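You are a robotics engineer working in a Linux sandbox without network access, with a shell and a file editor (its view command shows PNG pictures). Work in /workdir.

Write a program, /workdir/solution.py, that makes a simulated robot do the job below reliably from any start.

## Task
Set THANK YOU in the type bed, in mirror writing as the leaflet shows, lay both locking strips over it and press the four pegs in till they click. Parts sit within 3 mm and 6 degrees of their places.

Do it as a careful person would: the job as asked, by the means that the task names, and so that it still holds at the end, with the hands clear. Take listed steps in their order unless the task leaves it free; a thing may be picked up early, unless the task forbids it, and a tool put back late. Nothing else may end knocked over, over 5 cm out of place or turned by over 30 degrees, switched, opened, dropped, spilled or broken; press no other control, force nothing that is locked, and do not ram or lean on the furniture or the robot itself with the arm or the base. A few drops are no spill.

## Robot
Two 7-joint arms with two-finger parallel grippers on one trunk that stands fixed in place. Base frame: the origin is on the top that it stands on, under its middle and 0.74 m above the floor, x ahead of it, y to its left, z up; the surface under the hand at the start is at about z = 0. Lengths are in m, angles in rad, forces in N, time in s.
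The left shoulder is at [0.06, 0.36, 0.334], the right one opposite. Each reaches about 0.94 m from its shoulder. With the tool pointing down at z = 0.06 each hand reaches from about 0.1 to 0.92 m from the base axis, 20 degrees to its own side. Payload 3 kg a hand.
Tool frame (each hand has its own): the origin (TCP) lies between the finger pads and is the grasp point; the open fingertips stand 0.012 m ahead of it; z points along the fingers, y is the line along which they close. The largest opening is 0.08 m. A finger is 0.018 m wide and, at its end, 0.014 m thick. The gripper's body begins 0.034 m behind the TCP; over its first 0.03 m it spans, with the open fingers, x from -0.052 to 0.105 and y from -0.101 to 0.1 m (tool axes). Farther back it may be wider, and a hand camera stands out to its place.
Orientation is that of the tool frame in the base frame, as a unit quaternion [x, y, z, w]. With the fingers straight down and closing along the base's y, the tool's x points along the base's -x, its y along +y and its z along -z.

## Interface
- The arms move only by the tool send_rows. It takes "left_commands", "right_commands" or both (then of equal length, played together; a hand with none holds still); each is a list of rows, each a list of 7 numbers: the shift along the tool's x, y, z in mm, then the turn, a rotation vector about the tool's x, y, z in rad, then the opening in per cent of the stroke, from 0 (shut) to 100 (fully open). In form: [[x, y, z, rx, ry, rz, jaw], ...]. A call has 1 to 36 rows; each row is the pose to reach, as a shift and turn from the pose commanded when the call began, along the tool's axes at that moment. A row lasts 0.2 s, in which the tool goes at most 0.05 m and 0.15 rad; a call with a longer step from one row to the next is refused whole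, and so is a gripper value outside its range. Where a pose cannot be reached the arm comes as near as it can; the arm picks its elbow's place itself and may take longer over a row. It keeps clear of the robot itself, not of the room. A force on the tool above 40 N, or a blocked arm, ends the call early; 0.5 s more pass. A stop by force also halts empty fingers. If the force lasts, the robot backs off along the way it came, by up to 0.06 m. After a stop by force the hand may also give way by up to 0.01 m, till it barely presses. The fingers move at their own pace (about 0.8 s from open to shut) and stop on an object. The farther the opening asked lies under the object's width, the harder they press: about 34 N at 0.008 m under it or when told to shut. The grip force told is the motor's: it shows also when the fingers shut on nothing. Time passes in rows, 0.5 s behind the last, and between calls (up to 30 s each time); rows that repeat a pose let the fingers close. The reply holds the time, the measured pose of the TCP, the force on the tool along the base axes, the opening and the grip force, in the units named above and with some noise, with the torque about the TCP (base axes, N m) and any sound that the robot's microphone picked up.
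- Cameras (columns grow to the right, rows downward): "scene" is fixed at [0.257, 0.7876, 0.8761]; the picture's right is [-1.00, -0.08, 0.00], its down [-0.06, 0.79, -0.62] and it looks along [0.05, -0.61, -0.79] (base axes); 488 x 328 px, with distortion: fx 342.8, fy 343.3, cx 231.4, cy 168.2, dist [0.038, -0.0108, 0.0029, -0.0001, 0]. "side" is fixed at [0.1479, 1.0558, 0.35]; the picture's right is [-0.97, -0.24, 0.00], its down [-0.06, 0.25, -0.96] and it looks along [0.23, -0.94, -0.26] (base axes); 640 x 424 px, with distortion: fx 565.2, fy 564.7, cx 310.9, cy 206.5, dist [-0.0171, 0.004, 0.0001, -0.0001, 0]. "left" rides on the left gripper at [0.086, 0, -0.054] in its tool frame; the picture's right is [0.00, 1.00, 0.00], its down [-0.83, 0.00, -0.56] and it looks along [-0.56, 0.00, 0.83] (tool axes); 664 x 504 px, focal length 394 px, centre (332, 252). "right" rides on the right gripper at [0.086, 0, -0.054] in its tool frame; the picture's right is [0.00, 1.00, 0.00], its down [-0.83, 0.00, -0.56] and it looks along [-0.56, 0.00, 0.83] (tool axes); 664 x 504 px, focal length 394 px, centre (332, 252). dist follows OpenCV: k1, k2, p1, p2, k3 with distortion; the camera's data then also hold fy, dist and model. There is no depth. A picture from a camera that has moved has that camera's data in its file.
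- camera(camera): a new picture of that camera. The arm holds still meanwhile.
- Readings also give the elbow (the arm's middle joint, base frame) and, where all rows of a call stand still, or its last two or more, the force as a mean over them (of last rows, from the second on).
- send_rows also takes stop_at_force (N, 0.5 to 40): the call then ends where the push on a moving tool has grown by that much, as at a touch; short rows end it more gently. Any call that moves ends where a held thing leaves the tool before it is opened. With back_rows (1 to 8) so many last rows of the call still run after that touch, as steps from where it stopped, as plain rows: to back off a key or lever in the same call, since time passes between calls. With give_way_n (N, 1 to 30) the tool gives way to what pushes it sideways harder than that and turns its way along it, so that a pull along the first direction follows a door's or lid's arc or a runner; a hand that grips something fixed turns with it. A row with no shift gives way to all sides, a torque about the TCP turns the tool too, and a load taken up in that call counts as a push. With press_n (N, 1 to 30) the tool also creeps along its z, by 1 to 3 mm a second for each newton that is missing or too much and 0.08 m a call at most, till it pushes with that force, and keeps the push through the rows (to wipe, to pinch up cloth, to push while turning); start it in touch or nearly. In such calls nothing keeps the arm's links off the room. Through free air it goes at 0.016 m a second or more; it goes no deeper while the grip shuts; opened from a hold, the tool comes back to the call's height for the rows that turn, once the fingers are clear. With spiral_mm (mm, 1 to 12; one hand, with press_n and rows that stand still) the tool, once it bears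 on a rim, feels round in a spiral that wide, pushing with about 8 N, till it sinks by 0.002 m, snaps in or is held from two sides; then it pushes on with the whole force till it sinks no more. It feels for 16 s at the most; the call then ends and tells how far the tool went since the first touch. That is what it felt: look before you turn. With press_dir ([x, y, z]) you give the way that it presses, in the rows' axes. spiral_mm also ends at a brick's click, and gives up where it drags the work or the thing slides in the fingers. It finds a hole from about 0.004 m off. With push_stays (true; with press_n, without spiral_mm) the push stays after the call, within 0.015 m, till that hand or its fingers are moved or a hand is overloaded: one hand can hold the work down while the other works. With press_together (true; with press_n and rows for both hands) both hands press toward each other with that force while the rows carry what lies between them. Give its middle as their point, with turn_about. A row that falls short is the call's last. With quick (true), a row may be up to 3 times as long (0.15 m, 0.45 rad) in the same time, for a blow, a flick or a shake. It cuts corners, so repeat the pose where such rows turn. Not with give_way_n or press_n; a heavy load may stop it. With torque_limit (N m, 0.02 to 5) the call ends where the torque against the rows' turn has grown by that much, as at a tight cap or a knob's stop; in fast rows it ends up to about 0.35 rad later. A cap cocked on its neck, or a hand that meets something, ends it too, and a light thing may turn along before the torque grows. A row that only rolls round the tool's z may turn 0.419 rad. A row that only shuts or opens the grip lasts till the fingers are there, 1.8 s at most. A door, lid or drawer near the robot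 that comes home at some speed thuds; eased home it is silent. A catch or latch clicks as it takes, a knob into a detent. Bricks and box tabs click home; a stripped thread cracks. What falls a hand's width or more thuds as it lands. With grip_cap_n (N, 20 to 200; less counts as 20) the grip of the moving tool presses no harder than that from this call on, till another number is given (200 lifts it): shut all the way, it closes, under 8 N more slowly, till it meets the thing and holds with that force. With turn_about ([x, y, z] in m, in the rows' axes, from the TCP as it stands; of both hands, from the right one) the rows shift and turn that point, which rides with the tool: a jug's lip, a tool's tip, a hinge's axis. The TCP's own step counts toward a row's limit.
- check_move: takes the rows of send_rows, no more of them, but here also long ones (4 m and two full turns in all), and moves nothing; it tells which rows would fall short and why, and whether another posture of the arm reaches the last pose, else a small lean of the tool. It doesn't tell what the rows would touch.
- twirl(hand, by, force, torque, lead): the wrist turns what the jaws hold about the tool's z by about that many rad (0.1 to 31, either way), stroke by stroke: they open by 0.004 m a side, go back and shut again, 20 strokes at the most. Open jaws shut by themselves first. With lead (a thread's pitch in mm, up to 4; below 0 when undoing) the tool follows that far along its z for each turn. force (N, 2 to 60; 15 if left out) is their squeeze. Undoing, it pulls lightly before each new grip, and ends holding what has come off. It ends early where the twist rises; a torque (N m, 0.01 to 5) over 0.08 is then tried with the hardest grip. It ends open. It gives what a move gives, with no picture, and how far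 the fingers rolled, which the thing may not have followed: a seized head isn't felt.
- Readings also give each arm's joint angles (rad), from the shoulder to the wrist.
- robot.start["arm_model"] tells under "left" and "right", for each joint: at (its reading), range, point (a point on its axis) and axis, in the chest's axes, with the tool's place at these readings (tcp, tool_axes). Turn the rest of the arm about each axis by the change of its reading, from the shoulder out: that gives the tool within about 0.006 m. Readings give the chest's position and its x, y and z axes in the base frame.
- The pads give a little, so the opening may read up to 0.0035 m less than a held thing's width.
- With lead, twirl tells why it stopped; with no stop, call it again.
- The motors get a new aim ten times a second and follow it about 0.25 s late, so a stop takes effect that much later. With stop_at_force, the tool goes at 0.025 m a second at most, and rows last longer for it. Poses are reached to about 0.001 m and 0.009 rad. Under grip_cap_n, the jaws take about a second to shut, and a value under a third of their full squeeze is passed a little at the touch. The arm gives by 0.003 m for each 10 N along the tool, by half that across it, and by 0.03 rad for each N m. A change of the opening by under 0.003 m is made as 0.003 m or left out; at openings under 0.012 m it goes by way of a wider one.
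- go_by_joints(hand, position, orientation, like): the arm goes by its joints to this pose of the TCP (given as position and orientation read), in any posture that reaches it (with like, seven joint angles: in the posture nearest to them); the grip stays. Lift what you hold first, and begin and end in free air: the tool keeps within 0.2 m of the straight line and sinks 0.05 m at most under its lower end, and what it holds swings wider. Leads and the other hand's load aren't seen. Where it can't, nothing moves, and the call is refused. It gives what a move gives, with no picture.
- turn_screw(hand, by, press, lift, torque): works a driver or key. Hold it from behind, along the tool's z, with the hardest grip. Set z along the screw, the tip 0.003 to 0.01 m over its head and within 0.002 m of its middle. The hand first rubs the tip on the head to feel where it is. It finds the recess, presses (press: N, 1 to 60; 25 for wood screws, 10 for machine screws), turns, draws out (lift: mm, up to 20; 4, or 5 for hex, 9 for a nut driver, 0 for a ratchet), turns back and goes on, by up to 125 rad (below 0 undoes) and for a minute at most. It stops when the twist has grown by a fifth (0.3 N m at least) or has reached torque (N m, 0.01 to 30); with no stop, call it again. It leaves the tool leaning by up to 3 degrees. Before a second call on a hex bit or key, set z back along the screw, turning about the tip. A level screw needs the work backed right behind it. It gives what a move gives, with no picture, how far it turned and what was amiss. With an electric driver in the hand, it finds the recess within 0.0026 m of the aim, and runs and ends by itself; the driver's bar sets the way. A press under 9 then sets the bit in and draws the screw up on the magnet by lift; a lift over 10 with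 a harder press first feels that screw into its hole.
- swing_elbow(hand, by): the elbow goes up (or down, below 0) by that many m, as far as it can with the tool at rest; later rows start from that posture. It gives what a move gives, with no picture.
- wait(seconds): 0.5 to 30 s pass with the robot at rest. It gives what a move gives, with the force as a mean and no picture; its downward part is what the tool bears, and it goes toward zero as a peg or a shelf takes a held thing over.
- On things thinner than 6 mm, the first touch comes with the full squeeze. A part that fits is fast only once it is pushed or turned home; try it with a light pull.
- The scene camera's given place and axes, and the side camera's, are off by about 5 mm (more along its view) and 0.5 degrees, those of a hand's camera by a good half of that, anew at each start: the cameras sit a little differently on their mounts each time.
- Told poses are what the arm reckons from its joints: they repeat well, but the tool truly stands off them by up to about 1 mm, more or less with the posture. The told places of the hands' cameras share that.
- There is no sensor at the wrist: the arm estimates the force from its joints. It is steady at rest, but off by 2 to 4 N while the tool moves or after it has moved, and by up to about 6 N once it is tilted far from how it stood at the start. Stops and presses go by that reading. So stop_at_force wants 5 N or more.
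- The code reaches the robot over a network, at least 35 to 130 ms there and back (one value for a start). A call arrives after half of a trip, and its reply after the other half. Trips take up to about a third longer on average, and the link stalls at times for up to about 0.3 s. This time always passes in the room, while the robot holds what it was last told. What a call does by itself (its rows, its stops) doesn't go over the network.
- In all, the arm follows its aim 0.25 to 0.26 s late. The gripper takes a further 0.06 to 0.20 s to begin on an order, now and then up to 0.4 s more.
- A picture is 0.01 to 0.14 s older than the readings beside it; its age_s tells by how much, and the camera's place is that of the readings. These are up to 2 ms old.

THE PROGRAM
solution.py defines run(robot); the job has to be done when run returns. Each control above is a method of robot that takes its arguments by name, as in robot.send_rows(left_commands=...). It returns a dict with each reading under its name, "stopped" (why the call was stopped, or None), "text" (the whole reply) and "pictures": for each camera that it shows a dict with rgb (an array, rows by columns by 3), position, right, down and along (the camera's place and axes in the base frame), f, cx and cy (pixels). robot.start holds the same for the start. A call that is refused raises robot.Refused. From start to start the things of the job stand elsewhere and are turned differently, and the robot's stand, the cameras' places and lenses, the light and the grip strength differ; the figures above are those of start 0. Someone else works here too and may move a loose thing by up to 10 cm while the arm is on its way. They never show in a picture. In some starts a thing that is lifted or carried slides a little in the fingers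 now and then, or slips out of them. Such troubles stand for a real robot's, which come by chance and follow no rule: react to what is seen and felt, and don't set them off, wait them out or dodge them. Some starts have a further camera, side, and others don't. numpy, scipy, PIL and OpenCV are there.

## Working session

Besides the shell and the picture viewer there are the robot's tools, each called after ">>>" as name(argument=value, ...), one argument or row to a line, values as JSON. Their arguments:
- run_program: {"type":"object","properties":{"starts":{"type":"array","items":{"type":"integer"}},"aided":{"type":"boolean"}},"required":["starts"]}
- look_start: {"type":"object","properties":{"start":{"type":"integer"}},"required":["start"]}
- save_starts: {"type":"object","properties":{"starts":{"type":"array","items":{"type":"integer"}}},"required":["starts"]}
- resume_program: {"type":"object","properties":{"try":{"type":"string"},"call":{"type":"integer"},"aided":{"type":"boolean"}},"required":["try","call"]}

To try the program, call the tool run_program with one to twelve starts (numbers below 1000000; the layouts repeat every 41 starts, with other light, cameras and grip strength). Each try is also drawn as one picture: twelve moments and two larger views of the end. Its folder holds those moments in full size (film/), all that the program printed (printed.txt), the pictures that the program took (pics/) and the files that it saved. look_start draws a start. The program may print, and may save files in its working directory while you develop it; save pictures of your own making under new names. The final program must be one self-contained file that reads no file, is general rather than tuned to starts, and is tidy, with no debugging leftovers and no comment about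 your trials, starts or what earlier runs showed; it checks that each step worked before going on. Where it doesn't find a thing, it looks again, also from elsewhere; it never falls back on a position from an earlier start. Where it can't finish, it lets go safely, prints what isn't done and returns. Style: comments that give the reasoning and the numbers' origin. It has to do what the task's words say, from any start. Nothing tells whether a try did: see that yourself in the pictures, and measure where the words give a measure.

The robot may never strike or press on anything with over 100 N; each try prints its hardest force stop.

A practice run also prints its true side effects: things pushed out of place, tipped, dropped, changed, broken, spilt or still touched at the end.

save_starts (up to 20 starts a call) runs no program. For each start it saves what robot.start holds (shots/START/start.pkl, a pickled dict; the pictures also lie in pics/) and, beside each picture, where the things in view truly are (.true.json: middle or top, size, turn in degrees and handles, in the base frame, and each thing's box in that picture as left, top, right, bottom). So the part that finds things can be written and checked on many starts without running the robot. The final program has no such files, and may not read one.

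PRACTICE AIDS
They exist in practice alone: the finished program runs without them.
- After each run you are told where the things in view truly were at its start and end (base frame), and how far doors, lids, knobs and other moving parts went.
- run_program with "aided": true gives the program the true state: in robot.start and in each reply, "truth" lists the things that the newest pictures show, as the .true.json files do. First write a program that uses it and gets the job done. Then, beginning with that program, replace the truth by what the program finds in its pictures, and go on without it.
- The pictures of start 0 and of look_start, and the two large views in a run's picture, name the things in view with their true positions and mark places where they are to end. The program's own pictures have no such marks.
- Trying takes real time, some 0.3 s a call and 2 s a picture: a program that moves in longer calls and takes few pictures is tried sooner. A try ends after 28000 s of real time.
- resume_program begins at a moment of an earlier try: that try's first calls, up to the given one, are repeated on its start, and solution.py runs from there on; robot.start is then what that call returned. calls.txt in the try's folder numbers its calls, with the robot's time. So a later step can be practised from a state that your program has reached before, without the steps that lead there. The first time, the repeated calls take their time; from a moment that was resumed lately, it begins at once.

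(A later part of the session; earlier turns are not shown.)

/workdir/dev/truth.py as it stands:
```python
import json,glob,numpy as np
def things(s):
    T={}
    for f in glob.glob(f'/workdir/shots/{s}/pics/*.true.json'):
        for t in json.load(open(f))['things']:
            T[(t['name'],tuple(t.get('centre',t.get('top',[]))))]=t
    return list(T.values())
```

```bash
cd /workdir && cat src/p5*
```

```text
# ---------------------------------------------------------------- the job

# The three steps of the task, each a list of parts and their places in the bed.
STEPS = [[(letter, LETTER_PLACE[letter]) for letter in "THANKYOU"], list(STRIP_PLACE.items()),
         [("peg", place) for place in PEG_PLACES]]
# The tool's pose in a frame at the camera that looks along its -z. The aim lies a little above the
# picture's middle, away from the fingers, which are then 27 degrees off it toward -x.
AIMING = (turn("z", -np.pi / 2) @ turn("x", np.pi) @ inverse(CAMERA_IN_TOOL @ turn("x", 0.12)))
ALL_ROUND = np.arange(8) * np.pi / 4


def about(bearing):
    return [bearing, bearing + 0.45, bearing - 0.45]


class Job:
    def __init__(self, robot):
        self.robot, self.reply, self.clicks = robot, robot.start, 0
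        self.arms = [Arm(self, side) for side in SIDES]
        self.table = Table(stand_solids([arm.model.shoulder for arm in self.arms]))

    def call(self, control, **arguments):
        try:
            self.reply = getattr(self.robot, control)(**arguments)
        except self.robot.Refused as refusal:
            raise Refusal(f"the robot refused a move: {refusal}") from refusal
        self.clicks += any(sound in str(self.reply.get("heard")) for sound in ("snap", "click"))
        return self.reply

    # -- looking

    def first_look(self, arm, point):
        """The hand goes up and toward its own shoulder, which is safe in an unknown room,
        and turns its camera on a point of the table."""
        bearing, _, twist = arm.model.polar(arm.pose)
        above = arm.model.from_polar(bearing, 0.34, 0.42, twist)
        x, y = point - above[:2, 3]
        slant = np.arctan2(np.hypot(x, y) + 0.07, 0.5)   # the camera is 0.07 back and 0.5 up
        for pose in (above, tool_pose(above[:3, 3], np.arctan2(y, x), LOOK_DOWN - slant - 0.1)):
            for joints in arm.model.postures(pose):
                arm.swing(joints)
        return arm.look()

    def look_at(self, point, distance, tilts=(0, 20, 35, 50), bearings=ALL_ROUND, arms=None):
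        """A picture with this point near its middle, or None. The line from the point to the
        camera is off the vertical by the first of the tilts (degrees) that gives a free view,
        toward any of the bearings."""
        tall, obstacles = Obstacles(self.table.tall_solids()), self.arms[0].travel_obstacles()
        for tilt in tilts:
            eyes = [shift(*point) @ turn("z", bearing) @ turn("y", tilt * DEG) @ shift(z=distance)
                    for bearing in (bearings if tilt else bearings[:1])]
            choices = [(arm, eye @ turn("z", spin) @ AIMING, np.linspace(point, eye[:3, 3], 12))
                       for eye in eyes if tall.let_see(eye[:3, 3], np.add(point, (0, 0, 0.01)))
                       for spin in ALL_ROUND for arm in arms or self.arms]
            for arm, tool, sight in sorted(choices, key=lambda each: each[0].strain(each[1])):
                if (obstacles.gap(moved_spheres(tool, arm.hand())) > 0.015
                        and not arm.has_failed(tool) and arm.posture(obstacles, tool) is not None):
                    with suppress(Setback):
                        arm.travel(tool, keep_free=as_spheres(sight, 0.05))
                        return arm.look()
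        return None

    def scan(self, spots, distance, *side):
        """Pictures that between them show all of these spots that can be seen. Each is aimed at
        the thickest crowd of spots that are left."""
        while len(spots):
            gaps = cdist(spots, spots)
            aim = (gaps < 0.45 * distance).sum(1).argmax()
            done = gaps[aim] < 0.06
            if view := self.look_at(spots[aim], distance, *side):
                done |= view.shows(spots, self.table)
                yield view
            spots = spots[~done]

    def find_work_place(self):
        """Find the bed and the leaflet, and calibrate both cameras. Returns the pictures."""
        views = []
        for point in ((0.4, 0.05), (0.35, 0.25), (0.35, -0.2), (0.2, 0.05), (0.55, 0.05)):
            with suppress(Setback):
                views += [self.first_look(arm, point) for arm in self.arms]
                bed = best_fit(find_bed(view) for view in views)
                if bed.agreement > 0.6:
                    self.table.bed = bed.pose
                    self.table.leaflet = find_leaflet(views, bed.pose).pose
                    return views + [view for arm in self.arms for view in self.calibrate(arm, views)]
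        raise Setback("the type bed was not found")

    def calibrate(self, arm, views):
        """Look at the bed from above, and from both ends of the rows as the hand will work there."""
        middle, along = self.table.bed[:3, 3] + [0, 0, BED_TOP], heading(self.table.bed)
        close = [self.look_at(middle, 0.3, arms=[arm])]
        close += [self.look_at(middle, 0.19, (27, 12), about(end), [arm]) for end in (along, along + np.pi)]
        close = [view for view in close if view]
        bed = fit_mount(arm, close + [view for view in views if view.arm is arm], self.table.bed)
        if bed.agreement < 0.65:
            arm.mount = np.eye(4)
            raise Setback(f"the {arm.side} camera could not be calibrated")
        arm.bed = self.table.bed = bed.pose
        return close

    def note(self, view, but=None):
        """Bring the list of parts up to date from a picture; parts named `but` are left out."""
        parts = self.table.parts
        for name, pose, _, distance in sight_parts(view, self.table):
            if name == but:
                continue
            # A block's shaded side can look like brass.
            if name == "peg" and any(part.kind == "block" and part.off(pose) < 0.028 for part in parts):
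                continue
            part = self.table.known(name, pose)
            if part is None:
                parts.append(Part(name, pose, distance))
            elif (not part.placed and all(arm.held is not part for arm in self.arms)
                  and (distance < part.seen_from + 0.02 or part.off(pose) > 8 * MM)):
                part.pose = min(alike(part, pose), key=lambda each: apart(each, part.pose)[1])
                part.seen_from = distance
        return view

    def survey(self, views=()):
        """Look over all of the table that the parts are laid out on."""
        table, views = self.table, list(views)
        spots = table.spots(apply(table.bed, (0, 0.04, 0)), (0.48, 0.3))
        for view in views:
            spots = spots[~view.shows(spots, table)]
        views += self.scan(spots, 0.36)
        table.leaflet = fit(views, [LEAFLET_SHAPE], table.leaflet, reach=8 * MM).pose
        table.rack = next((rack for rack in (find_rack(views[::-1]), table.rack)
                           if rack is not None), None)
        table.parts = [part for part in table.parts if part.placed]
        for view in views:
            self.note(view)

    def search(self, name, around=None):
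        """Look for a part that has fallen or was moved, round its last place or else everywhere.
        A toppled block shows its letter to one side only, so the look from above is followed by
        slanting ones. Returns the part or None."""
        if around is None:
            spots, distance = self.table.spots(self.table.bed[:3, 3], (0.64, 0.4)), 0.36
        else:
            spots, distance = self.table.spots(around, (0.1, 0.1)), 0.3
        sides = [()] + [((35, 20), about(bearing)) for bearing in (0, 2.1, -2.1)]
        tried = []
        for view in (view for side in sides for view in self.scan(spots, distance, *side)):
            for spot in stray_spots(self.note(view, but=name), name, self.table)[:3]:
                rough = view.ground(spot, 0.02)[0]
                if any(np.linalg.norm(rough - earlier) < 0.025 for earlier in tried):
                    continue
                tried.append(rough)
                pose = self.examine(name, view, spot)
                if pose is not None and not self.table.known(name, pose):
                    self.table.parts.append(Part(name, pose, 0.2))
                    return self.table.parts[-1]
        return None

    def examine(self, name, view, spot):
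        """The pose of the part that a picture seems to show at this pixel, or None."""
        point, views, plain = view.ground(spot, 0.02)[0], [], []
        sides = [()] + [((42, 28), about(bearing)) for bearing in ALL_ROUND[1::2]]
        closer = (self.look_at(point, 0.2, *side) for side in sides)
        for each in filter(None, itertools.chain([view], closer)):
            views.append(each)
            ray = (each.pose[:3, 3] - point) / each.distance(point)
            for seen in sight_parts(each, self.table):
                if seen.name == name and np.linalg.norm(seen.pose[:3, 3] - point) < 0.04:
                    # Two looks 20 degrees apart agree on its place only if it is on the table.
                    if any(ray @ other < 0.94 and apart(pose, seen.pose)[0] < 4 * MM
                           for other, pose in plain):
                        return seen.pose
                    plain.append((ray, seen.pose))
        found = search_pose(views, name, spot, self.table)
        return found.pose if found.agreement > 0.5 and found.seen > 20 else None

    def shows_set(self, view, name, place):
        """Whether the picture shows such a part at this place in the bed. One that stands 3 mm
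        too high is seen about as far to the side."""
        home = self.measure_bed(view.arm, view) @ place
        if name == "peg":   # its wall mirrors the strip, but its top is plainly brass
            ring = view.project(apply(home, disc(6 * MM, [PEG_HALF])))
            brass = colour(view.sample(view.rgb, ring[None]), "brass")[0] > 0.3
            return (brass & view.clear(ring)).mean() > 0.8
        covering = [corners_of(box) for part in self.table.parts
                    if part.placed and part.kind == "block" and name in ROW_Y
                    for box in part.solids(pad=MM)[1:]]
        found = fit([view], [SHAPES[name]], home, (0.005, 0.005, 0, 0, 0, 0.05), 2.5 * MM,
                    covering=view.fingers + covering)
        return found.agreement > 0.55 and apart(found.pose, home)[0] < 2.5 * MM

    def inspect(self, steps):
        """Look at the bed, from several sides if need be, and strike off what is not there."""
        doubtful = [step for step in steps if self.table.part_at(*step)]
        middle = self.table.bed[:3, 3] + [0, 0, 0.04]
        for side in [()] + [((20,), about(bearing)) for bearing in ALL_ROUND[::2]]:
            if view := doubtful and self.look_at(middle, 0.26, *side):
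                doubtful = [step for step in doubtful if not self.shows_set(view, *step)]
        for step in doubtful:
            self.table.parts.remove(self.table.part_at(*step))

    # -- taking and giving

    def approach(self, part, place):
        """Bring a hand over the part and measure it from there. Returns the arm and the grasp."""
        for _ in range(25):
            arm, grasp = Planner(self, part, place).picking()
            planned = part.pose @ grasp.tool
            try:
                arm.travel(hover(planned), planned)
            except Setback:
                continue
            arm.set_jaw(grasp.opening)
            self.measure(arm.look(), part)
            tool = part.pose @ grasp.tool
            distance, angle = apart(planned, tool)
            if distance < 0.01 and angle < 0.25:
                if (Planner(self, part, place).fits(arm, tool, grasp.opening, True, 0.5 * MM)
                        and arm.allows([hover(tool), tool])):
                    return arm, grasp
                arm.failed.append(tool)
        raise Unreachable(f"no hand gets to {part}")

    def pick(self, part, place):
        """Take the part up; returns the arm that holds it."""
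        arm, grasp = self.approach(part, place)
        tool = part.pose @ grasp.tool
        arm.move(hover(tool))
        stopped = arm.move(hover(tool, MM), stop_at_force=10)
        if not stopped:
            arm.settle(tool)
        if stopped or not arm.grip(part, grasp, inverse(arm.pose) @ part.pose):
            arm.move(hover(tool))
            arm.failed.append(tool)
            if not part.on_table():
                raise Lost(part, tool[:3, 3], "was missed")
            raise Setback(f"the {arm.side} hand missed {part}")
        arm.move(hover(arm.pose), step=0.02)
        return arm

    def measure(self, view, part):
        """Find a part again from close by."""
        expected = part.pose
        # A fallen part has just been measured from all sides, which is better than from one.
        self.note(view, but=None if part.on_table() else part.name)
        if part.pose is expected and part.on_table():
            found = fit([view], [SHAPES[part.name]], expected, reach=4 * MM)
            if found.agreement < 0.5:
                raise Lost(part, expected[:3, 3], "is no longer where it was")
            part.pose, part.seen_from = found.pose, view.distance(expected[:3, 3])

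    def hand_over(self, giver, place):
        """The other hand takes the part's free end, which turns it by a right angle.
        Returns the arm that holds it afterwards."""
        taker, part = giver.other, giver.held
        giving, grasp = Planner(self, part, place).meeting(giver)
        giver.travel(giving)
        pose, views = giver.pose @ giver.in_hand, []
        taker.travel(pose @ grasp.tool @ shift(z=-0.065), pose @ grasp.tool, make_room=False)
        taker.set_jaw(grasp.opening + 4 * MM)
        shapes = PEG_HEAD if part.kind == "peg" else [SHAPES[part.name]]
        for back in (0.03, 0.0):
            views.append(taker.look())
            found = fit(views, shapes, pose, (0.003,) * 3 + (0.05, 0.05, 0.001), 4 * MM, axes=pose)
            if found.agreement > 0.5:
                pose = found.pose
            stopped = taker.move(pose @ grasp.tool @ shift(z=-back), stop_at_force=10)
        if stopped or not taker.grip(part, grasp, inverse(taker.pose) @ pose):
            taker.move(taker.pose @ shift(z=-0.065))   # it has swivelled in the giver's pads
            return giver
        giver.release()
        giver.move(giver.pose @ shift(z=-0.07))
        return taker

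    def put_down(self, arm, place):
        """Lay the held part on the table, where it can be taken anew."""
        part = arm.held
        rest = Planner(self, part, place).resting(arm)
        tool = rest @ inverse(arm.in_hand)
        arm.travel(shift(z=0.052) @ tool, tool)
        view = self.note(arm.look())
        if Planner(self, part, place).clearance(rest) < 8 * MM:
            raise Setback(f"the spot for {part} is not free after all")
        if arm.grasp.hold != "skew" and part.kind != "peg":
            self.measure_held(arm, view, over_bed=False)
        tool = rest @ inverse(arm.in_hand)
        arm.move(shift(z=6 * MM) @ tool, stop_at_force=8)
        arm.move(shift(z=-0.5 * MM) @ tool, step=1.5 * MM, stop_at_force=6)
        part.pose, part.seen_from = rest, np.inf
        arm.release()
        arm.move(hover(arm.pose))

    # -- setting

    def measure_held(self, arm, view, over_bed=True):
        """The pads fix a part across the jaws; it can still slide and swivel between them.
        The camera looks in between the pads, so nothing covers it. Returns whether it was made out."""
        part = arm.held
        shapes = WHOLE_PEG if part.kind == "peg" else [SHAPES[part.name]]
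        if part.kind == "block" and over_bed:   # wood stands out against the bed, not the table
            shapes.append(BLOCK_WOOD)
        spread = (4 * MM, 0.7 * MM, 3 * MM, 0.01, 0.12, 0.01)

        def best(slides):
            return best_fit(fit([view], shapes, view.tool @ slid @ arm.in_hand, spread, 3 * MM,
                                view.tool, covering=[]) for slid in slides)

        found = best([np.eye(4), shift(z=4 * MM), shift(-3 * MM)])
        if found.agreement < 0.75:
            # One of many starts may fit by chance, so a far fit has to be clearly better.
            far = best(shift(x * MM, 0, z * MM) @ turn("y", swivel) for x in (-6, 0, 6)
                       for z in (-5, 0, 5) for swivel in (-0.5, -0.25, 0, 0.25, 0.5))
            if far.agreement > max(0.7, found.agreement + 0.12) and far.seen > 0.7 * found.seen:
                found = far
        if found.agreement > 0.55:
            arm.in_hand = inverse(view.tool) @ found.pose
        return found.agreement > 0.55

    def measure_bed(self, arm, view):
        """The bed as this picture has it: the arm's own error cancels out against it."""
        covering = [corners_of(box) for part in self.table.parts
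                    if part.placed or part is arm.held
                    for box in part.solids(view.tool @ arm.in_hand if part is arm.held else None)]
        found = fit([view], BED_SHAPES, arm.bed, (MM, MM, 0, 0, 0, 0.003), 2.5 * MM,
                    covering=view.fingers + covering)
        return found.pose if found.agreement > 0.6 and found.seen > 60 else arm.bed

    def set_part(self, arm, place):
        """Lower the held part into its place and let go. Returns whether it went in."""
        part, bed, clicks = arm.held, arm.bed, self.clicks
        # How far above its place a part first meets something: the pocket's rim, the tops of
        # the letters, the strip's top.
        depth = {"block": POCKET_DEPTH, "strip": BLOCK_TOP - FOOT[2], "peg": PEG_HALF}[part.kind]
        high = LETTER_TOP + 0.014 - apply(place, part.points())[:, 2].min()

        def tool(lift):
            return bed @ shift(z=lift) @ place @ inverse(arm.in_hand)

        def height():
            return arm.pose[2, 3] - tool(0)[2, 3]

        def sits_well(view):
            """A part that has slid too far to be made out is better taken anew, once."""
            return self.measure_held(arm, view) or part.troubles > 0

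        def feed_in():
            nonlocal bed
            for _ in range(3):
                stopped = arm.move(tool(depth + 3.5 * MM), stop_at_force=8)
                if stopped and height() > depth + 6 * MM or not sits_well(view := arm.look()):
                    return False
                bed = self.measure_bed(arm, view)
                arm.settle(tool(depth + 3 * MM))
                if part.kind != "peg":
                    arm.move(tool(-0.5 * MM), step=1.5 * MM, stop_at_force=7)
                # The play is 0.5 mm a side, less than the aim is good for: feel for the way in.
                if height() > 2 * MM:
                    arm.send([arm.pose] * 5, press_n=28 if part.kind == "peg" else 10, spiral_mm=4,
                             press_dir=(-arm.pose[2, :3]).tolist())
                # A peg that has not clicked yet stands higher, but is held by its hole.
                if height() < (6 * MM if part.kind == "peg" else 4 * MM):
                    return True
            return False

        arm.travel(tool(high), tool(0))
        if not (sits_well(arm.look()) and feed_in()):
            part.troubles += 1
            arm.move(tool(high))
            return False
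        part.pose, part.placed = self.table.bed @ place, True
        arm.release(arm.grasp.width + 7 * MM)
        arm.move(shift(z=0.04) @ arm.pose, step=0.02)
        if part.kind == "peg":
            part.placed = self.clicks > clicks or self.press(arm, bed @ place)
        else:
            part.placed = self.shows_set(arm.look(), part.name, place)
        if not part.placed:
            raise Lost(part, part.pose[:3, 3], "did not stay in its place")
        return True

    def press(self, arm, home):
        """A stiff peg slides in the pads before it clicks. If it stands in its hole, push on its
        head with the shut fingers. Returns whether it clicked."""
        clicks, view = self.clicks, arm.look()
        found = best_fit(fit([view], PEG_HEAD, home @ shift(z=up * MM), (2 * MM,) * 3 + (0.05, 0.05, 0))
                         for up in (0, 3, 6))
        if found.agreement < 0.55 or np.linalg.norm(found.pose[:2, 3] - home[:2, 3]) > 4 * MM:
            return False
        touch = home @ shift(z=PEG_HALF + FINGER_TIP - HOLDS["peg"]["top"][0]) @ arm.grasp.tool
        arm.set_jaw(0.0)
        # The stop comes some 5 N late. The arm gives by 3 to 4.5 mm for each 10 N, so it aims deep.
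        for force in (22, 32, 35):
            if self.clicks == clicks:
                arm.move(shift(z=9 * MM) @ touch)
                arm.move(shift(z=-0.5 * MM * force) @ touch, step=1.5 * MM, stop_at_force=force)
        arm.move(shift(z=0.05) @ touch)
        return self.clicks > clicks

    def bring(self, name, place):
        """Take one part from wherever it lies to its place."""
        table, part, lost_at, reason = self.table, None, None, None
        for arm in self.arms:
            arm.failed = []
        for _ in range(12):
            try:
                arm = next((arm for arm in self.arms if arm.held), None)
                if arm is None:
                    if lost_at is not None:
                        part, lost_at = self.search(name, lost_at), None
                    loose = [each for each in table.parts if each.name == name and not each.placed]
                    if part not in loose:
                        part = (min(loose, key=lambda each: (each.troubles, each.seen_from))
                                if loose else self.search(name))
                    if part is None:
                        reason = "it is nowhere to be seen"
                        break
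                    arm = self.pick(part, place)
                planner = Planner(self, arm.held, place)
                if arm.grasp.hold in OPPOSITE and planner.leads_on(arm, arm.grasp):
                    arm = self.hand_over(arm, place)
                turned = planner.setting(arm, arm.grasp)
                if turned is not None:
                    if self.set_part(arm, turned):
                        return
                    reason = "it did not go in"
                    if name == "peg":   # another one may have fallen on the hole
                        lost_at = (table.bed @ place)[:3, 3]
                self.put_down(arm, place)
            except Lost as lost:
                table.parts.remove(lost.part)
                lost_at, reason = lost.place, lost
            except Unreachable as setback:
                part.troubles += 1
                reason = setback
                break
            except Setback as setback:
                reason = setback
        self.empty_hands(place)
        raise Setback(f"{Part(name, None)} is not in its place: {reason}")

    def empty_hands(self, place):
        """Lay down what is still held: in a free spot, or else right under the hand."""
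        for arm in self.arms:
            if arm.held:
                with suppress(Setback):
                    self.put_down(arm, place)
            if arm.held:
                with suppress(Setback):
                    above = arm.pose
                    arm.move(shift(z=0.014 - above[2, 3]) @ above, step=5 * MM, stop_at_force=6)
                    arm.release()
                    arm.move(above)

    def do_step(self, steps):
        """What cannot be done at once is tried again after the rest, from a fresh look."""
        for attempt in range(3):
            reasons = []
            if attempt:
                self.survey()
            for name, place in steps:
                if not self.table.part_at(name, place):
                    try:
                        self.bring(name, place)
                    except Setback as setback:
                        reasons.append(str(setback))
            self.inspect(steps)
            if all(self.table.part_at(*step) for step in steps):
                return
        raise Setback("; ".join(reasons) or "a part does not stay in its place")

    def do(self):
        try:
            self.survey(self.find_work_place())
            for steps in STEPS:
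                self.do_step(steps)
            print("Done: THANK YOU is set, both strips lie over it and all four pegs clicked.")
        except Setback as setback:
            missing = [str(Part(name, None)) for steps in STEPS for name, place in steps
                       if not self.table.part_at(name, place)]
            print(f"Not done ({setback}). Still to be set: {', '.join(missing)}.")
        for arm in self.arms:
            if self.table.leaflet is not None:
                with suppress(Setback):
                    arm.park()


def run(robot):
    Job(robot).do()
```

```bash
cd /workdir && cat dev/tail_log.py dev/tail_save.py dev/build.py dev/sum.py dev/lg.sh dev/lib.py
```

```text
import functools, traceback
np.set_printoptions(precision=1, suppress=True, linewidth=200)
_log = open('log.txt', 'w', buffering=1); _jlog = open('joints.txt', 'w', buffering=1); _depth = [0]; _calls = [0]; _J = [None]
def _fmt(a):
    if isinstance(a, np.ndarray) and a.shape == (4, 4):
        return f"<{a[:3, 3] * 1000} {np.degrees(Rotation.from_matrix(a[:3, :3]).as_euler('ZXY'))}>"
    if isinstance(a, Part): return f"{a.name}{_fmt(a.pose)}"
    if isinstance(a, Arm): return a.side
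    if isinstance(a, View): return f"view{a.number}"
    if isinstance(a, Fit): return f"Fit({_fmt(a.pose)} {a.agreement:.2f} {a.seen})"
    if isinstance(a, Grasp): return f"Grasp({a.hold} w{a.width * 1000:.0f} {_fmt(a.tool)})"
    if isinstance(a, list) and a and isinstance(a[0], tuple): return f'[{len(a)} steps]'
    if isinstance(a, (list, tuple)): return '(' + ', '.join(_fmt(x) for x in a[:5]) + ')'
    if isinstance(a, np.ndarray) and a.size > 6: return 'array'
    if isinstance(a, float): return f"{a:.4g}"
    if isinstance(a, (Job, Planner)): return ''
    return str(a)
def L(*a): print('  ' * _depth[0] + ' '.join(map(_fmt, a)), file=_log)
def _snap(job):
    T = job.table; P = T.parts
    pickle.dump(dict(parts=[(p.name, p.pose, p.seen_from, p.placed) for p in P], bed=T.bed, leaflet=T.leaflet, rack=T.rack,
        arms=[(a.mount, a.bed, P.index(a.held) if a.held else None, a.grasp and tuple(a.grasp), a.in_hand, a.opening) for a in job.arms]), open(f'state{_calls[0]}.pkl', 'wb'))
def _restore(job, S):
    T = job.table; T.bed, T.leaflet, T.rack = S['bed'], S['leaflet'], S['rack']
    for n, pose, d, pl in S['parts']: T.parts.append(Part(n, pose, d)); T.parts[-1].placed = pl
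    for a, (a.mount, a.bed, h, g, a.in_hand, a.opening) in zip(job.arms, S['arms']):
        a.held = None if h is None else T.parts[h]; a.grasp = g and Grasp(*g)
def _trace(cls, name):
    f = getattr(cls, name)
    @functools.wraps(f)
    def g(*a, **k):
        if cls is Job and name in ('bring', 'search', 'pick', 'set_part', 'hand_over', 'put_down', 'inspect'): _snap(a[0])
        L(f'#{_calls[0]}', name, *a); _depth[0] += 1; TAG[0] = name; t = time.time()
        try:
            r = f(*a, **k)
            if r is not None: L('->', r, f'{time.time() - t:.1f}s' if cls is Planner else '')
            return r
        except BaseException as e:
            L('!!', type(e).__name__, e); raise
        finally: _depth[0] -= 1
    setattr(cls, name, g)
for _n in [n for n in vars(Job) if not n.startswith('_') and n not in ('call', 'note', 'look_at', 'do', 'first_look', 'measure_bed', 'measure_held', 'do_step', 'approach', 'scan')]: _trace(Job, _n)
for _n in ('picking', 'resting', 'meeting'): _trace(Planner, _n)
for _n in ('park', 'grip'): _trace(Arm, _n)
_fit = fit
def fit(views, shapes, pose, *a, **k):
    r = _fit(views, shapes, pose, *a, **k)
    if sys._getframe(1).f_code.co_name in vars(Job):
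        L('fit', views, shapes[0].colour, 'moved', (r.pose[:3, 3] - pose[:3, 3]) * 1000, np.degrees(to_twist(inverse(pose) @ r.pose)[3:]), f'{r.agreement:.2f}', r.seen)
    return r
_mh = Job.measure_held
def _measure_held(self, arm, view, **k):
    r = _mh(self, arm, view, **k); L('   in hand off grasp', to_twist(arm.in_hand @ arm.grasp.tool) * [1e3, 1e3, 1e3, 57.3, 57.3, 57.3]); return r
Job.measure_held = _measure_held
_sp = search_pose
def search_pose(views, name, spot, table):
    t = time.time(); r = _sp(views, name, spot, table); L('search_pose', [v.number for v in views][:5], name, spot, r if r.pose is not None else None, f'{time.time() - t:.1f}s')
    pickle.dump(([v.number for v in views], name, spot, table.bed, table.leaflet, [(p.name, p.pose) for p in table.parts]), open(f'search{views[0].number}_{views[-1].number}.pkl', 'wb')); return r
class _Spy:
    def __init__(s, r): s._r = r; s._last = r.start
    def __getattr__(s, n):
        v = getattr(s._r, n)
        if n in ('start', 'Refused'): return v
        def g(**k):
            _calls[0] += 1
            before = s._last
            try: r = v(**k)
            except s._r.Refused as e:
                L(f'#{_calls[0]} REFUSED', n, str(e)[:200]); raise
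            if 'time_s' in r and 'left_position' in r: s._last = r
            if n == 'go_by_joints':
                h = k['hand']; dq = abs(np.array(k['like']) - before[h + '_joint angles']).max(); d = np.linalg.norm(np.array(k['position']) - before[h + '_position'])
                took = r['time_s'] - before['time_s']; qerr = abs(np.array(k['like']) - r[h + '_joint angles']).max()
                print(_calls[0], h, f'dq {dq:.2f} d {d:.2f} took {took:.1f} qerr {qerr:.2f}', np.array(k['like']).round(2).tolist(), file=_jlog)
                if not r['stopped'] and qerr < 0.15: return r
                L('ODD joints', f'{qerr:.2f}', r['stopped'])
            side = 'left' if 'left_commands' in k or k.get('hand') == 'left' else 'right'
            opts = {a: b for a, b in k.items() if a in ('press_n', 'spiral_mm', 'stop_at_force')}
            odd = {a[-11:]: b for a, b in r.items() if any(w in a for w in ('sound', 'heard', 'first touch', 'microphone'))}
            if n == 'check_move':
                if 'every row is in reach' not in r['text']: L(f'#{_calls[0]} check', side, len(k[side + '_commands']), r['text'].split('(')[-1][:80].replace('\n', ' '))
            elif n != 'camera' and (opts or r['stopped'] or odd or n != 'send_rows'):
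                L(f'#{_calls[0]} t{r["time_s"]}', n, side, opts, np.array(r[side + '_position']) * 1000, 'F', np.array(r[side + '_contact_force']), f"w{r[side + '_grip_width'] * 1000:.1f}", odd or '', (r['stopped'] or '').split('hand): ')[-1][:60])
            return r
        return g
_run = run
_MODEL = None
def run(robot):
    if 'arm_model' not in robot.start: robot.start['arm_model'] = pickle.loads(_MODEL)
    try: _run(_Spy(robot))
    except Exception: traceback.print_exc(file=_log); traceback.print_exc(limit=-2)
    L('END calls', _calls[0])
import pickle, time, sys
_look = Arm.look
_count = [0]
TAG = ['']
def look(self):
    r = self.job.robot.camera(camera=self.side)
    P = dict(r["pictures"][self.side]); P['read'] = {k: v for k, v in self.job.reply.items() if k not in ('pictures', 'truth', 'text', 'arm_model')}
    P['truth'] = r.get('truth'); P['cam'] = self.side; P['tag'] = TAG[0]; P['mount'] = self.mount.copy()
    P['held'] = self.held and (self.held.name, self.in_hand); P['bed'] = self.bed
    self.job.truth = r.get('truth')
    _count[0] += 1
    pickle.dump(P, open('v%03d.pkl' % _count[0], 'wb'))
    v = View(r["pictures"][self.side], self); v.number = _count[0]
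    return v
Arm.look = look
import sys,glob
# build.py [tail ...]
src=''.join(open(f).read() for f in sorted(glob.glob('/workdir/src/p*.py')))
for t in sys.argv[1:]: src+='\n\n'+open(t).read()
open('/workdir/solution.py','w').write(src)
# sum.py runs... : one screen per try: only what was out of the ordinary
import sys,re,glob
for d in sys.argv[1:]:
  for d in sorted(glob.glob(f'/workdir/runs/{d}*')):
    L=open(d+'/log.txt').read().split('\n'); out=[]; cur=''
    calls=open(d+'/calls.txt').read().strip().split('\n')[-1].split()
    print('==',d.split('/')[-1],calls[:2],open(d+'/printed.txt').read().strip()[:300])
    last=''
    for i,l in enumerate(L):
        t=l.strip(); m=re.match(r'#(\d+) (\w+) +(\w*)',t)
        if m and m[2]=='bring': cur+=f' |{m[3]}#{m[1]}'
        elif m and m[2]=='grip':
            g=re.search(r'Grasp\((\w+) w(\d+) <\[.*?\] \[(.*?)\]',t); cur+=f' {m[3][0]}{"" if g[1]=="top" else g[1][:2]}'
        elif m and m[2] in('put_down','search','press','survey','examine','empty_hands','inspect'): cur+={'put_down':'~'}.get(m[2],' '+m[2].upper()+'#'+m[1])
        elif t.startswith('!!') and t!=last: cur+=f'\n   [{t[3:110]}]'; last=t
        elif t.startswith('-> False'): cur+=' False'
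        elif 'heard' in t: cur+=' '+re.search(r"'heard': (.*?)[,}]",t)[1]
        elif 'REFUSED' in t or 'ODD' in t: cur+='\n   {'+t[:220]+'}'
        elif ' check ' in t: cur+='x'
        elif 'spiral' in t: cur+='@'
        elif 'Traceback' in t: cur+='\n'+'\n'.join(L[-8:]); break
        elif 'send_rows' in t and re.search(r'w[\d.]+ +\S',t) and 'changed by as much' not in t: cur+='\n   {'+t[:170]+'}'
        if m: last=''
    print(cur)
#!/bin/bash
grep -vE "fit \(|picking $|-> True|send_rows .*stop_at_force': (8|10)\} .*w[0-9.]*  $" runs/$1/log.txt | cut -c1-${2:-190}
import glob,pickle,sys,json,time
exec(compile(''.join(open(f).read() for f in sorted(glob.glob('/workdir/src/p*.py'))),'SRC','exec'))
np.set_printoptions(precision=3,suppress=True,linewidth=170)
def load(f): return pickle.load(open(f,'rb'))
class R0:
    def __init__(s,start): s.start=load(f'/workdir/shots/{start%41}/start.pkl')
def views_of(run,start,job=None,sel=None):
    job=job or Job(R0(start)); out=[]
    for f in sorted(glob.glob(run+'/v*.pkl')):
        if sel and int(f[-7:-4]) not in sel: continue
        P=load(f); job.reply=P['read']; v=View(P,job.arms[P['cam']=='right']); v.P=P; v.f=f; out.append(v)
    return job,out
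def draw(view,items,scale=1):
    im=cv2.resize(np.ascontiguousarray(view.P['rgb'][...,::-1]),None,fx=scale,fy=scale,interpolation=cv2.INTER_CUBIC)
    h=cv2.resize(view.hidden.astype(np.uint8),None,fx=scale,fy=scale,interpolation=0)
    cv2.drawContours(im,cv2.findContours(h,cv2.RETR_LIST,cv2.CHAIN_APPROX_NONE)[0],-1,(255,255,0),1)
    for shapes,pose,label in items:
        loc=inverse(view.pose)@pose
        for sh in shapes:
            p,n=outline(view,sh.pieces,loc)
            for u in (view.pixels(apply(loc,p))+0.5)*scale-0.5: cv2.circle(im,tuple(np.round(np.clip(u,-1e4,1e4)).astype(int)),0 if scale<2 else 1,(255,0,0),-1)
        u=np.clip((view.project(pose[:3,3])*scale),-1e4,1e4).astype(int)
        if label: cv2.putText(im,label,(u[0]+10,u[1]+22),0,0.45,(255,0,0),1)
    return im
def sheet(ims,cols,out='pics/m.png'):
    h=max(i.shape[0] for i in ims); w=max(i.shape[1] for i in ims)
    ims=[np.pad(i,((0,h-i.shape[0]),(0,w-i.shape[1]),(0,0))) for i in ims]
    while len(ims)%cols: ims.append(ims[0]*0)
    cv2.imwrite('/workdir/'+out,np.vstack([np.hstack(ims[k:k+cols]) for k in range(0,len(ims),cols)]))
def short(n): return n[7].upper() if 'block' in n else n.split()[0] if 'strip' in n else 'peg' if 'peg' in n else n
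def prepared(run,s):
    job,V=views_of(run,s)
    job.table.bed=bed=best_fit(find_bed(v) for v in V[:4]).pose; ag=[]
    for arm in job.arms:
        vs=[v for v in V if v.arm is arm and v.clear(v.project(bed[:3,3])) and v.distance(bed[:3,3])>0.2]
        if vs: c=fit_mount(arm,vs,bed); ag.append((len(vs),round(float(c.agreement),2))); arm.bed=c.pose
    job.table.leaflet=find_leaflet(V[:2],bed).pose
    return job,V,ag
def compare(v,S):
    """rows: name, status, errors"""
    out=[]; used=set()
    for t in v.P['truth']:
        n=short(t['name'])
        if n not in SHAPES: continue
        c=np.array(t['centre']); top=c+[0,0,0.018*(n in STROKES)]
        mid=lambda s:apply(s.pose,[0,0,0])[:2]
        near=[k for k,s in enumerate(S) if np.linalg.norm(mid(s)-c[:2])<0.015]
        if not near:
            L=t['size'][0]/2 if n in ROW_Y else 0.012; a=t['yaw']*DEG
            pts=[top+L*np.array([np.cos(a),np.sin(a),0])*k+0.013*j*np.array([-np.sin(a),np.cos(a),0]) for k in(-1,0,1) for j in(-1,1)]
            if v.clear(v.project(pts)).all(): out.append((n,'MISS',round(v.distance(c),2),0,0,0,c))
            continue
        s=S[near[0]]; used.add(near[0])
        if n=='peg': z=s.pose[:3,2]; dy=wrap(2*(np.arctan2(z[1],z[0])-t['yaw']*DEG))/2
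        else:
            dy=wrap(heading(s.pose)-t['yaw']*DEG)
            if n in HALF_TURN_ALIKE: dy=wrap(2*dy)/2
        out.append((n,'ok' if s.name==n else 'WRONG '+s.name,round(s.distance,2),round(float(s.agreement),2),round(float(np.linalg.norm(mid(s)-c[:2])*1000),1),round(float(dy/DEG),1),c))
    for k,s in enumerate(S):
        if k not in used: out.append((s.name,'FALSE',round(s.distance,2),round(float(s.agreement),2),0,0,s.pose[:3,3]))
    return out
def saved(run,ks,start=None):
    """views with the mount they had"""
    start=int(run.split('start')[-1]); out=[]
    for k in ks:
        job,(v,)=views_of(run,start,sel=[k]); v.arm.mount=v.P['mount']; v.number=k; out.append(v)
    return out
def crop(v,items,centre,size=0.03,out=300,text=''):
    c=v.project(centre); r=size*v.focal/v.distance(centre); sc=out/(2*r)
    M=np.array([[sc,0,-(c[0]-r)*sc],[0,sc,-(c[1]-r)*sc]])
    im=cv2.warpAffine(np.ascontiguousarray(v.P['rgb'][...,::-1]),M,(out,out),flags=cv2.INTER_CUBIC)
    h=cv2.warpAffine(v.hidden.astype(np.uint8),M,(out,out),flags=0)
    cv2.drawContours(im,cv2.findContours(h,cv2.RETR_LIST,cv2.CHAIN_APPROX_NONE)[0],-1,(255,255,0),1)
    for shapes,pose in items:
        loc=inverse(v.pose)@pose
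        for sh in shapes:
            p,n,e,f=find_edges(v,sh,loc,2,v.hidden)
            u=v.pixels(apply(loc,p)); miss=abs(((u-e)*n).sum(1))
            for a,m,ff in zip(u@M[:,:2].T+M[:,2],miss,f): cv2.circle(im,tuple(np.round(a).astype(int)),1,(255,0,0) if ff and m<max(1,0.35e-3*v.focal/v.distance(centre)) else (0,255,255),-1)
    cv2.putText(im,text,(3,14),0,0.5,(255,255,255),1)
    return im
def restored(run,call,view):
    """job with the state of that call and the readings of that view"""
    job,(v,)=views_of(run,int(run.split('start')[-1]),sel=[view]); S=load(f'{run}/state{call}.pkl')
    T = job.table; T.bed, T.leaflet, T.rack = S['bed'], S['leaflet'], S['rack']
    for n, pose, d, pl in S['parts']: T.parts.append(Part(n, pose, d)); T.parts[-1].placed = pl
    for a, (a.mount, a.bed, h, g, a.in_hand, a.opening) in zip(job.arms, S['arms']):
        a.held = None if h is None else T.parts[h]; a.grasp = g and Grasp(*g)
    return job,v
def tags(run):
    return [(int(f[-7:-4]),P['tag'],P['cam'],P['read']['time_s']) for f in sorted(glob.glob(run+'/v*.pkl')) for P in [load(f)]]
```

```bash
cd /workdir && grep -n "PEG_HEAD" -r dev/src_v020 && grep -n -A22 "def hand_over" dev/src_v020/p5*; cat dev/mock.py; ls runs; df -h . | tail -1
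```

```text
# mock.py <flip> <trouble rate> [layouts] : kinematic robot with fake vision
exec(open('dev/lib.py').read()); exec(open('dev/truth.py').read())
import os, traceback
B=load('dev/beds.pkl'); B[0]=(flat(0.26,0.15,-np.pi/2),B[0][1])
W=None; VERB=int(os.environ.get('V',0))
class Thing(Part):
    holder=None; rel=None
class Mock:
    class Refused(Exception): pass
    def __init__(s,k,flip,rate):
        s.start=dict(R0(k).start); s.rate=rate; s.rnd=np.random.default_rng(k*7+flip)
        chest=shift(*s.start['chest position']); chest[:3,:3]=np.array(s.start['chest axes']).T
        s.K={a:Kinematics(s.start['arm_model'][a],chest) for a in SIDES}
        s.F={a:Kinematics(s.start['arm_model'][a],chest) for a in SIDES}
        for a in SIDES: s.F[a].low,s.F[a].high=np.array(s.start['arm_model'][a]['range']).T
        s.q={a:np.array(s.start[a+'_joint angles']) for a in SIDES}; s.w={a:0.08 for a in SIDES}; s.ask={a:0.08 for a in SIDES}
        s.T=Table(stand_solids([s.K[a].shoulder for a in SIDES])); s.T.bed,s.T.leaflet=B[k]; s.t=0; s.n={}; s.notes=[]; s.worst={}; s.rack=None
        for t in things(k):
            n=short(t['name']); x,y,_=t.get('centre',t.get('top')); yaw=t['yaw']*DEG
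            if 'rack' in t['name']: s.T.rack=flat(x,y,yaw); continue
            if n in SHAPES: s.T.parts.append(Thing(n,flat(x,y,yaw+flip*np.pi,0.009)@turn('y',np.pi/2) if n=='peg' else flat(x,y,yaw)))
        s.missing=[n for n,c in [(n,1) for n in list('THANKYOU')+['long','short']]+[('peg',4)] for _ in range(c-sum(p.name==n for p in s.T.parts))]
        for n in s.missing:
            p=Thing(n,None); s.drop(p,apply(s.T.bed,(0.2,0,0)),0.3); s.T.parts.append(p)
    def drop(s,p,at,r):
        for _ in range(500):
            xy=at[:2]+s.rnd.uniform(-r,r,2); yaw=s.rnd.uniform(0,6.3); r*=1.005
            pose=flat(*xy,yaw,0.009)@turn('y',np.pi/2) if p.name=='peg' else flat(*xy,yaw)
            if Obstacles(s.T.solids(without=[p])).distances(apply(pose,p.points())).min()>0.008: p.pose=pose; return
    def pose(s,a): return s.K[a].forward(s.q[a])[0]
    def reply(s,stopped=None,**more):
        r=dict(stopped=stopped,time_s=s.t,**more)
        for a in SIDES:
            P=s.pose(a); r[a+'_position']=P[:3,3]; r[a+'_orientation']=Rotation.from_matrix(P[:3,:3]).as_quat(); r[a+'_joint angles']=s.q[a].copy(); r[a+'_grip_width']=s.w[a]
        return r
    def sph(s,a): return s.K[a].spheres(s.q[a],hand_spheres(s.w[a]))
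    def watch(s,a,how):
        P=s.pose(a); held=[p for p in s.T.parts if p.holder and a in p.holder]
        for p in held: p.pose=P@p.holder[a]
        S=s.sph(a); o=SIDES[a=='left']
        def rec(k,g):
            if g<s.worst.get(k,(9,))[0]: s.worst[k]=(g,s.t,a)
        ob=Obstacles(s.T.solids(without=[p for p in s.T.parts if p.holder])+[solid(np.eye(4),(4,4,0),-1.)])
        rec(how+' arm',ob.gap(S[4:13])); 
        if how=='J':
            rec('J hand',ob.gap(S[13:])); rec('J other',sphere_gap(S,s.sph(o)))
            for p in held: rec('J load',ob.distances(apply(p.pose,p.points())).min())
    def count(s,n): s.n[n]=s.n.get(n,0)+1
    def go_by_joints(s,hand,position,orientation,like):
        s.count('J'); q=np.array(like); dq=abs(q-s.q[hand]).max(); a,b=s.pose(hand)[:3,3],np.array(position)
        dev=low=0
        for s.q[hand] in s.K[hand].line(s.q[hand],q,0.04)[1:]:
            s.watch(hand,'J'); p=s.pose(hand)[:3,3]; u=np.clip((p-a)@(b-a)/max((b-a)@(b-a),1e-9),0,1)
            dev=max(dev,np.linalg.norm(p-a-u*(b-a))); low=max(low,min(a[2],b[2])-p[2])
        if dev>0.2 or low>0.05: s.notes.append(f'dev{dev:.2f}/low{low:.2f}')
        s.t+=0.7+max(dq/0.75,np.linalg.norm(b-a)/0.3); s.trouble(hand)
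        return s.reply()
    def trouble(s,hand):
        if s.rnd.random()<s.rate:
            held=[p for p in s.T.parts if p.holder and hand in p.holder]
            if held and len(held[0].holder)==1:
                p=held[0]; p.holder=None; s.w[hand]=0.0; s.drop(p,p.pose[:3,3],0.05); s.notes.append('SLIP '+p.name)
            elif not held and s.rnd.random()<0.5:
                loose=[p for p in s.T.parts if not p.placed and not p.holder and p.name not in 'EL']
                tgt=getattr(s,'target',None); loose=[p for p in loose if tgt is not None and np.linalg.norm(p.pose[:3,3]-tgt.pose[:3,3])<0.01] or loose
                if loose: p=loose[s.rnd.integers(len(loose))]; s.drop(p,p.pose[:3,3],0.07); s.notes.append('MOVE '+p.name)
    def rowposes(s,k):
        a='left' if 'left_commands' in k else 'right'; R=np.array(k[a+'_commands']); P=s.pose(a)
        return a,[P@from_twist(np.r_[r[:3]*MM,r[3:6]]) for r in R],R[:,6]*0.0008
    def check_move(s,**k):
        s.count('C'); a,poses,_=s.rowposes(k); q=s.q[a]
        for P in poses:
            q=s.F[a].trace(q,P)
            if q is None: return {a+' hand would fall short':1}
        return {}
    def send_rows(s,stop_at_force=None,press_n=None,spiral_mm=None,press_dir=None,**k):
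        s.count('R'); a,poses,jaws=s.rowposes(k); last=s.pose(a); more={}
        assert 1<=len(poses)<=36
        for P in poses:
            d,an=apart(last,P)
            if d>0.0501 or an>0.1501: raise s.Refused(f'step {d} {an}')
            s.t+=max(0.2,d/0.025 if stop_at_force else 0); last=P
            q=s.F[a].solve(s.q[a],P)
            if q is None: s.notes.append('SHORT'); break
            s.q[a]=q; s.watch(a,'R')
        s.t+=0.7; P=s.pose(a)
        if spiral_mm:
            p=next(p for p in s.T.parts if p.holder and a in p.holder); s.t+=6
            s.q[a]=s.F[a].trace(s.q[a],shift(z=PEG_PLACES[0][2,3]-p.pose[2,3])@P); s.watch(a,'R'); more['heard']='snap'
        if abs(jaws[-1]-s.ask[a])>1e-6:
            s.ask[a]=jaws[-1]; s.t+=0.5
            for p in s.T.parts:
                if p.holder and a in p.holder and jaws[-1]>s.w[a]:
                    del p.holder[a]; p.placed=not p.holder and (abs(apply(inverse(s.T.bed),p.pose[:3,3])[:2])<np.array(BED_SIZE)/2).all() and p.pose[2,3]<0.04
                    if not p.holder and not p.placed and apply(p.pose,p.points())[:,2].min()>0.004: s.notes.append('DROPPED '+p.name)
            s.w[a]=jaws[-1]
            if jaws[-1]==0:
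                for p in s.T.parts:
                    if not p.placed and Obstacles(p.solids()).distances(apply(P,[(0,0,0.008)])).min()<0.001:
                        p.holder=(p.holder or {})|{a:inverse(P)@p.pose}; s.w[a]=s.grasp.width-0.001
        return s.reply(**more)
    def camera(s,camera):
        s.count('P'); s.count('P'+s.tag); C=s.pose(camera)@CAMERA_IN_TOOL
        return dict(pictures={camera:dict(rgb=np.zeros((504,664,3),np.uint8),position=C[:3,3],right=C[:3,0],down=C[:3,1],along=C[:3,2],f=394,cx=332,cy=252)})
    tag=''
def visible(view,p):
    place=p.pose[:3,3]+[0,0,BLOCK_TOP*(p.name in STROKES)]
    sol=W.T.tall_solids()+[b._replace(pad=7*MM) for o in W.T.parts if o is not p and o.kind=='block' for b in o.solids()]
    return (not p.holder and not p.placed and view.distance(place)<0.52 and Obstacles(sol,view.links).let_see(view.pose[:3,3],place+[0,0,0.005])[0] and in_plain_view(view,p.name,p.pose))
def find_bed(view):
    return Fit(W.T.bed,0.9,400) if view.clear(view.project(apply(W.T.bed,slab(BED_SIZE,[BED_TOP])))).all() else Fit(None,0,0)
def find_leaflet(views,bed): return Fit(W.T.leaflet,0.9,100)
def fit_mount(arm,views,bed):
    if len(views)<4: W.notes.append(f'cal{arm.side[0]}{len(views)}')
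    return Fit(bed,0.9,100)
def find_rack(views): return W.T.rack
def sight_parts(view,table): return [Sighting(p.name,p.pose.copy(),0.9,view.distance(p.pose[:3,3])) for p in W.T.parts if visible(view,p)]
def fit(views,shapes,pose,*a,**k):
    n=next((n for n in SHAPES if SHAPES[n] is shapes[0]),None)
    ok=n is None or any(p.name==n and np.linalg.norm(p.pose[:3,3]-pose[:3,3])<0.004 for p in W.T.parts)
    return Fit(pose.copy(),0.9 if ok else 0.2,100)
def stray_spots(view,name,table):
    known=[p for p in table.parts if p.name==name]
    return [view.project(p.pose[:3,3]+[0,0,.02*(name in STROKES)]) for p in W.T.parts if p.name==name and visible(view,p) and not any(np.linalg.norm(k.pose[:3,3]-p.pose[:3,3])<0.01 for k in known)]
def search_pose(*a): return Fit(None,0,0)
Job.shows_set=lambda self,view,name,place:any(p.name==name and np.linalg.norm(p.pose[:3,3]-(W.T.bed@place)[:3,3])<0.003 for p in W.T.parts) and bool(view.clear(view.project((W.T.bed@place)[:3,3]+[0,0,.01])))
_grip=Arm.grip
def grip(self,part,grasp,in_hand): W.grasp=grasp; return _grip(self,part,grasp,in_hand)
Arm.grip=grip
def wrapm(cls,n,sym=None):
    f=getattr(cls,n)
    def g(self,*a,**k):
        old=W.tag
        if cls is Job: W.tag=n[:4] if n in('survey','search','inspect','calibrate') else old
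        if n=='pick': W.target=a[0]
        if sym: W.notes.append(sym(self,*a))
        if VERB: print(f'{W.t:.0f}',n,getattr(self,'side',''),[str(x) if isinstance(x,(Part,str)) else x[:3,3] if isinstance(x,np.ndarray) and x.shape==(4,4) else '' for x in a],flush=True)
        try: return f(self,*a,**k)
        except Setback as e:
            if not getattr(e,'told',0): e.told=1; W.notes.append(f'[{e}]')
            if VERB: print('   !!',e)
            raise
        finally: W.tag=old
    setattr(cls,n,g)
for n in('survey','inspect','calibrate','pick','set_part','hand_over','bring'): wrapm(Job,n)
wrapm(Job,'search',lambda s,n,*a:'SEARCH'+n+'G'*(not a)); wrapm(Job,'put_down',lambda s,a,p:'~'+a.held.name); wrapm(Arm,'travel'); wrapm(Arm,'park')
def play(k,flip,rate):
    global W
    W=Mock(k,flip,rate); t=time.process_time()
    import io,contextlib
    out=io.StringIO()
    try:
        with contextlib.redirect_stdout(sys.stdout if VERB else out): run(W)
    except Exception: traceback.print_exc()
    ok=sum(p.placed for p in W.T.parts)
    print(k,'OK' if ok==14 and out.getvalue().startswith('Done') else 'FAIL '+out.getvalue(),f't{W.t:.0f} cpu{time.process_time()-t:.0f}',' '.join(f'{a}{b}' for a,b in W.n.items() if a not in 'C'),'|',' '.join(f'{a}:{b[0]*1000:.0f}'+f'@{b[1]:.0f}'*int(b[0]<0.008) for a,b in W.worst.items()),'|',' '.join(W.notes),('missing',W.missing) if W.missing else '',flush=True)
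if __name__=='__main__':
    for k in map(int,sys.argv[3:]) if len(sys.argv)>3 else range(41): play(k,int(sys.argv[1]),float(sys.argv[2]))
002_start1
005_start0
006_start0
007_start0
008_start0
009_start1
009_start19
010_start12
010_start19
010_start2
010_start21
010_start3
010_start5
010_start6
010_start9
011_start21
012_start0
013_start0
014_start0
015_start0
015_start1
016_start1
017_start3
018_start3
019_start3
020_start0
020_start1
020_start19
020_start38
021_start0
022_start19
023_start0
/dev/vda        252G  2.8G   79G   4% /
```

```bash
cd /workdir && grep -n -B3 -A24 "def hand_over" -r dev/src_v020/ -h | head -60; cat runs/022_start19/calls.txt | tail -3
```

```text
241-                raise Lost(part, expected[:3, 3], "is no longer where it was")
242-            part.pose, part.seen_from = found.pose, view.distance(expected[:3, 3])
243-
244:    def hand_over(self, giver, place):
245-        """The other hand takes the part's free end, which turns it by a right angle."""
246-        taker, part = giver.other, giver.held
247-        giving, grasp = Planner(self, part, place).meeting(giver)
248-        giver.travel(giving)
249-        pose, views = giver.pose @ giver.in_hand, []
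250-        taker.opening = grasp.opening + 4 * MM
251-        taker.travel(pose @ grasp.tool @ shift(z=-0.065), [pose @ grasp.tool], make_room=False)
252-        for back in (0.03, 0.0):
253-            views.append(taker.look())
254-            found = fit(views, [SHAPES[part.name]], pose, (0.003,) * 3 + (0.05, 0.05, 0.001), 4 * MM,
255-                        axes=pose, covering=giver.fingers())
256-            if found.agreement > 0.5:
257-                pose = found.pose
258-            stopped = taker.move(pose @ grasp.tool @ shift(z=-back), stop_at_force=10)
259-        if stopped or not taker.grip(part, grasp, inverse(taker.pose) @ pose):
260-            taker.move(taker.pose @ shift(z=-0.065))
261-            raise Setback(f"the {taker.side} hand missed {part} in the other")
262-        giver.release()
263-        giver.move(giver.pose @ shift(z=-0.07))
264-        return taker
265-
266-    def put_down(self, arm, place):
267-        """Lay the held part on the table, where it can be taken anew."""
268-        part = arm.held
802 1239.4 s camera
803 1241.5 s go_by_joints
804 1243.3 s go_by_joints
```

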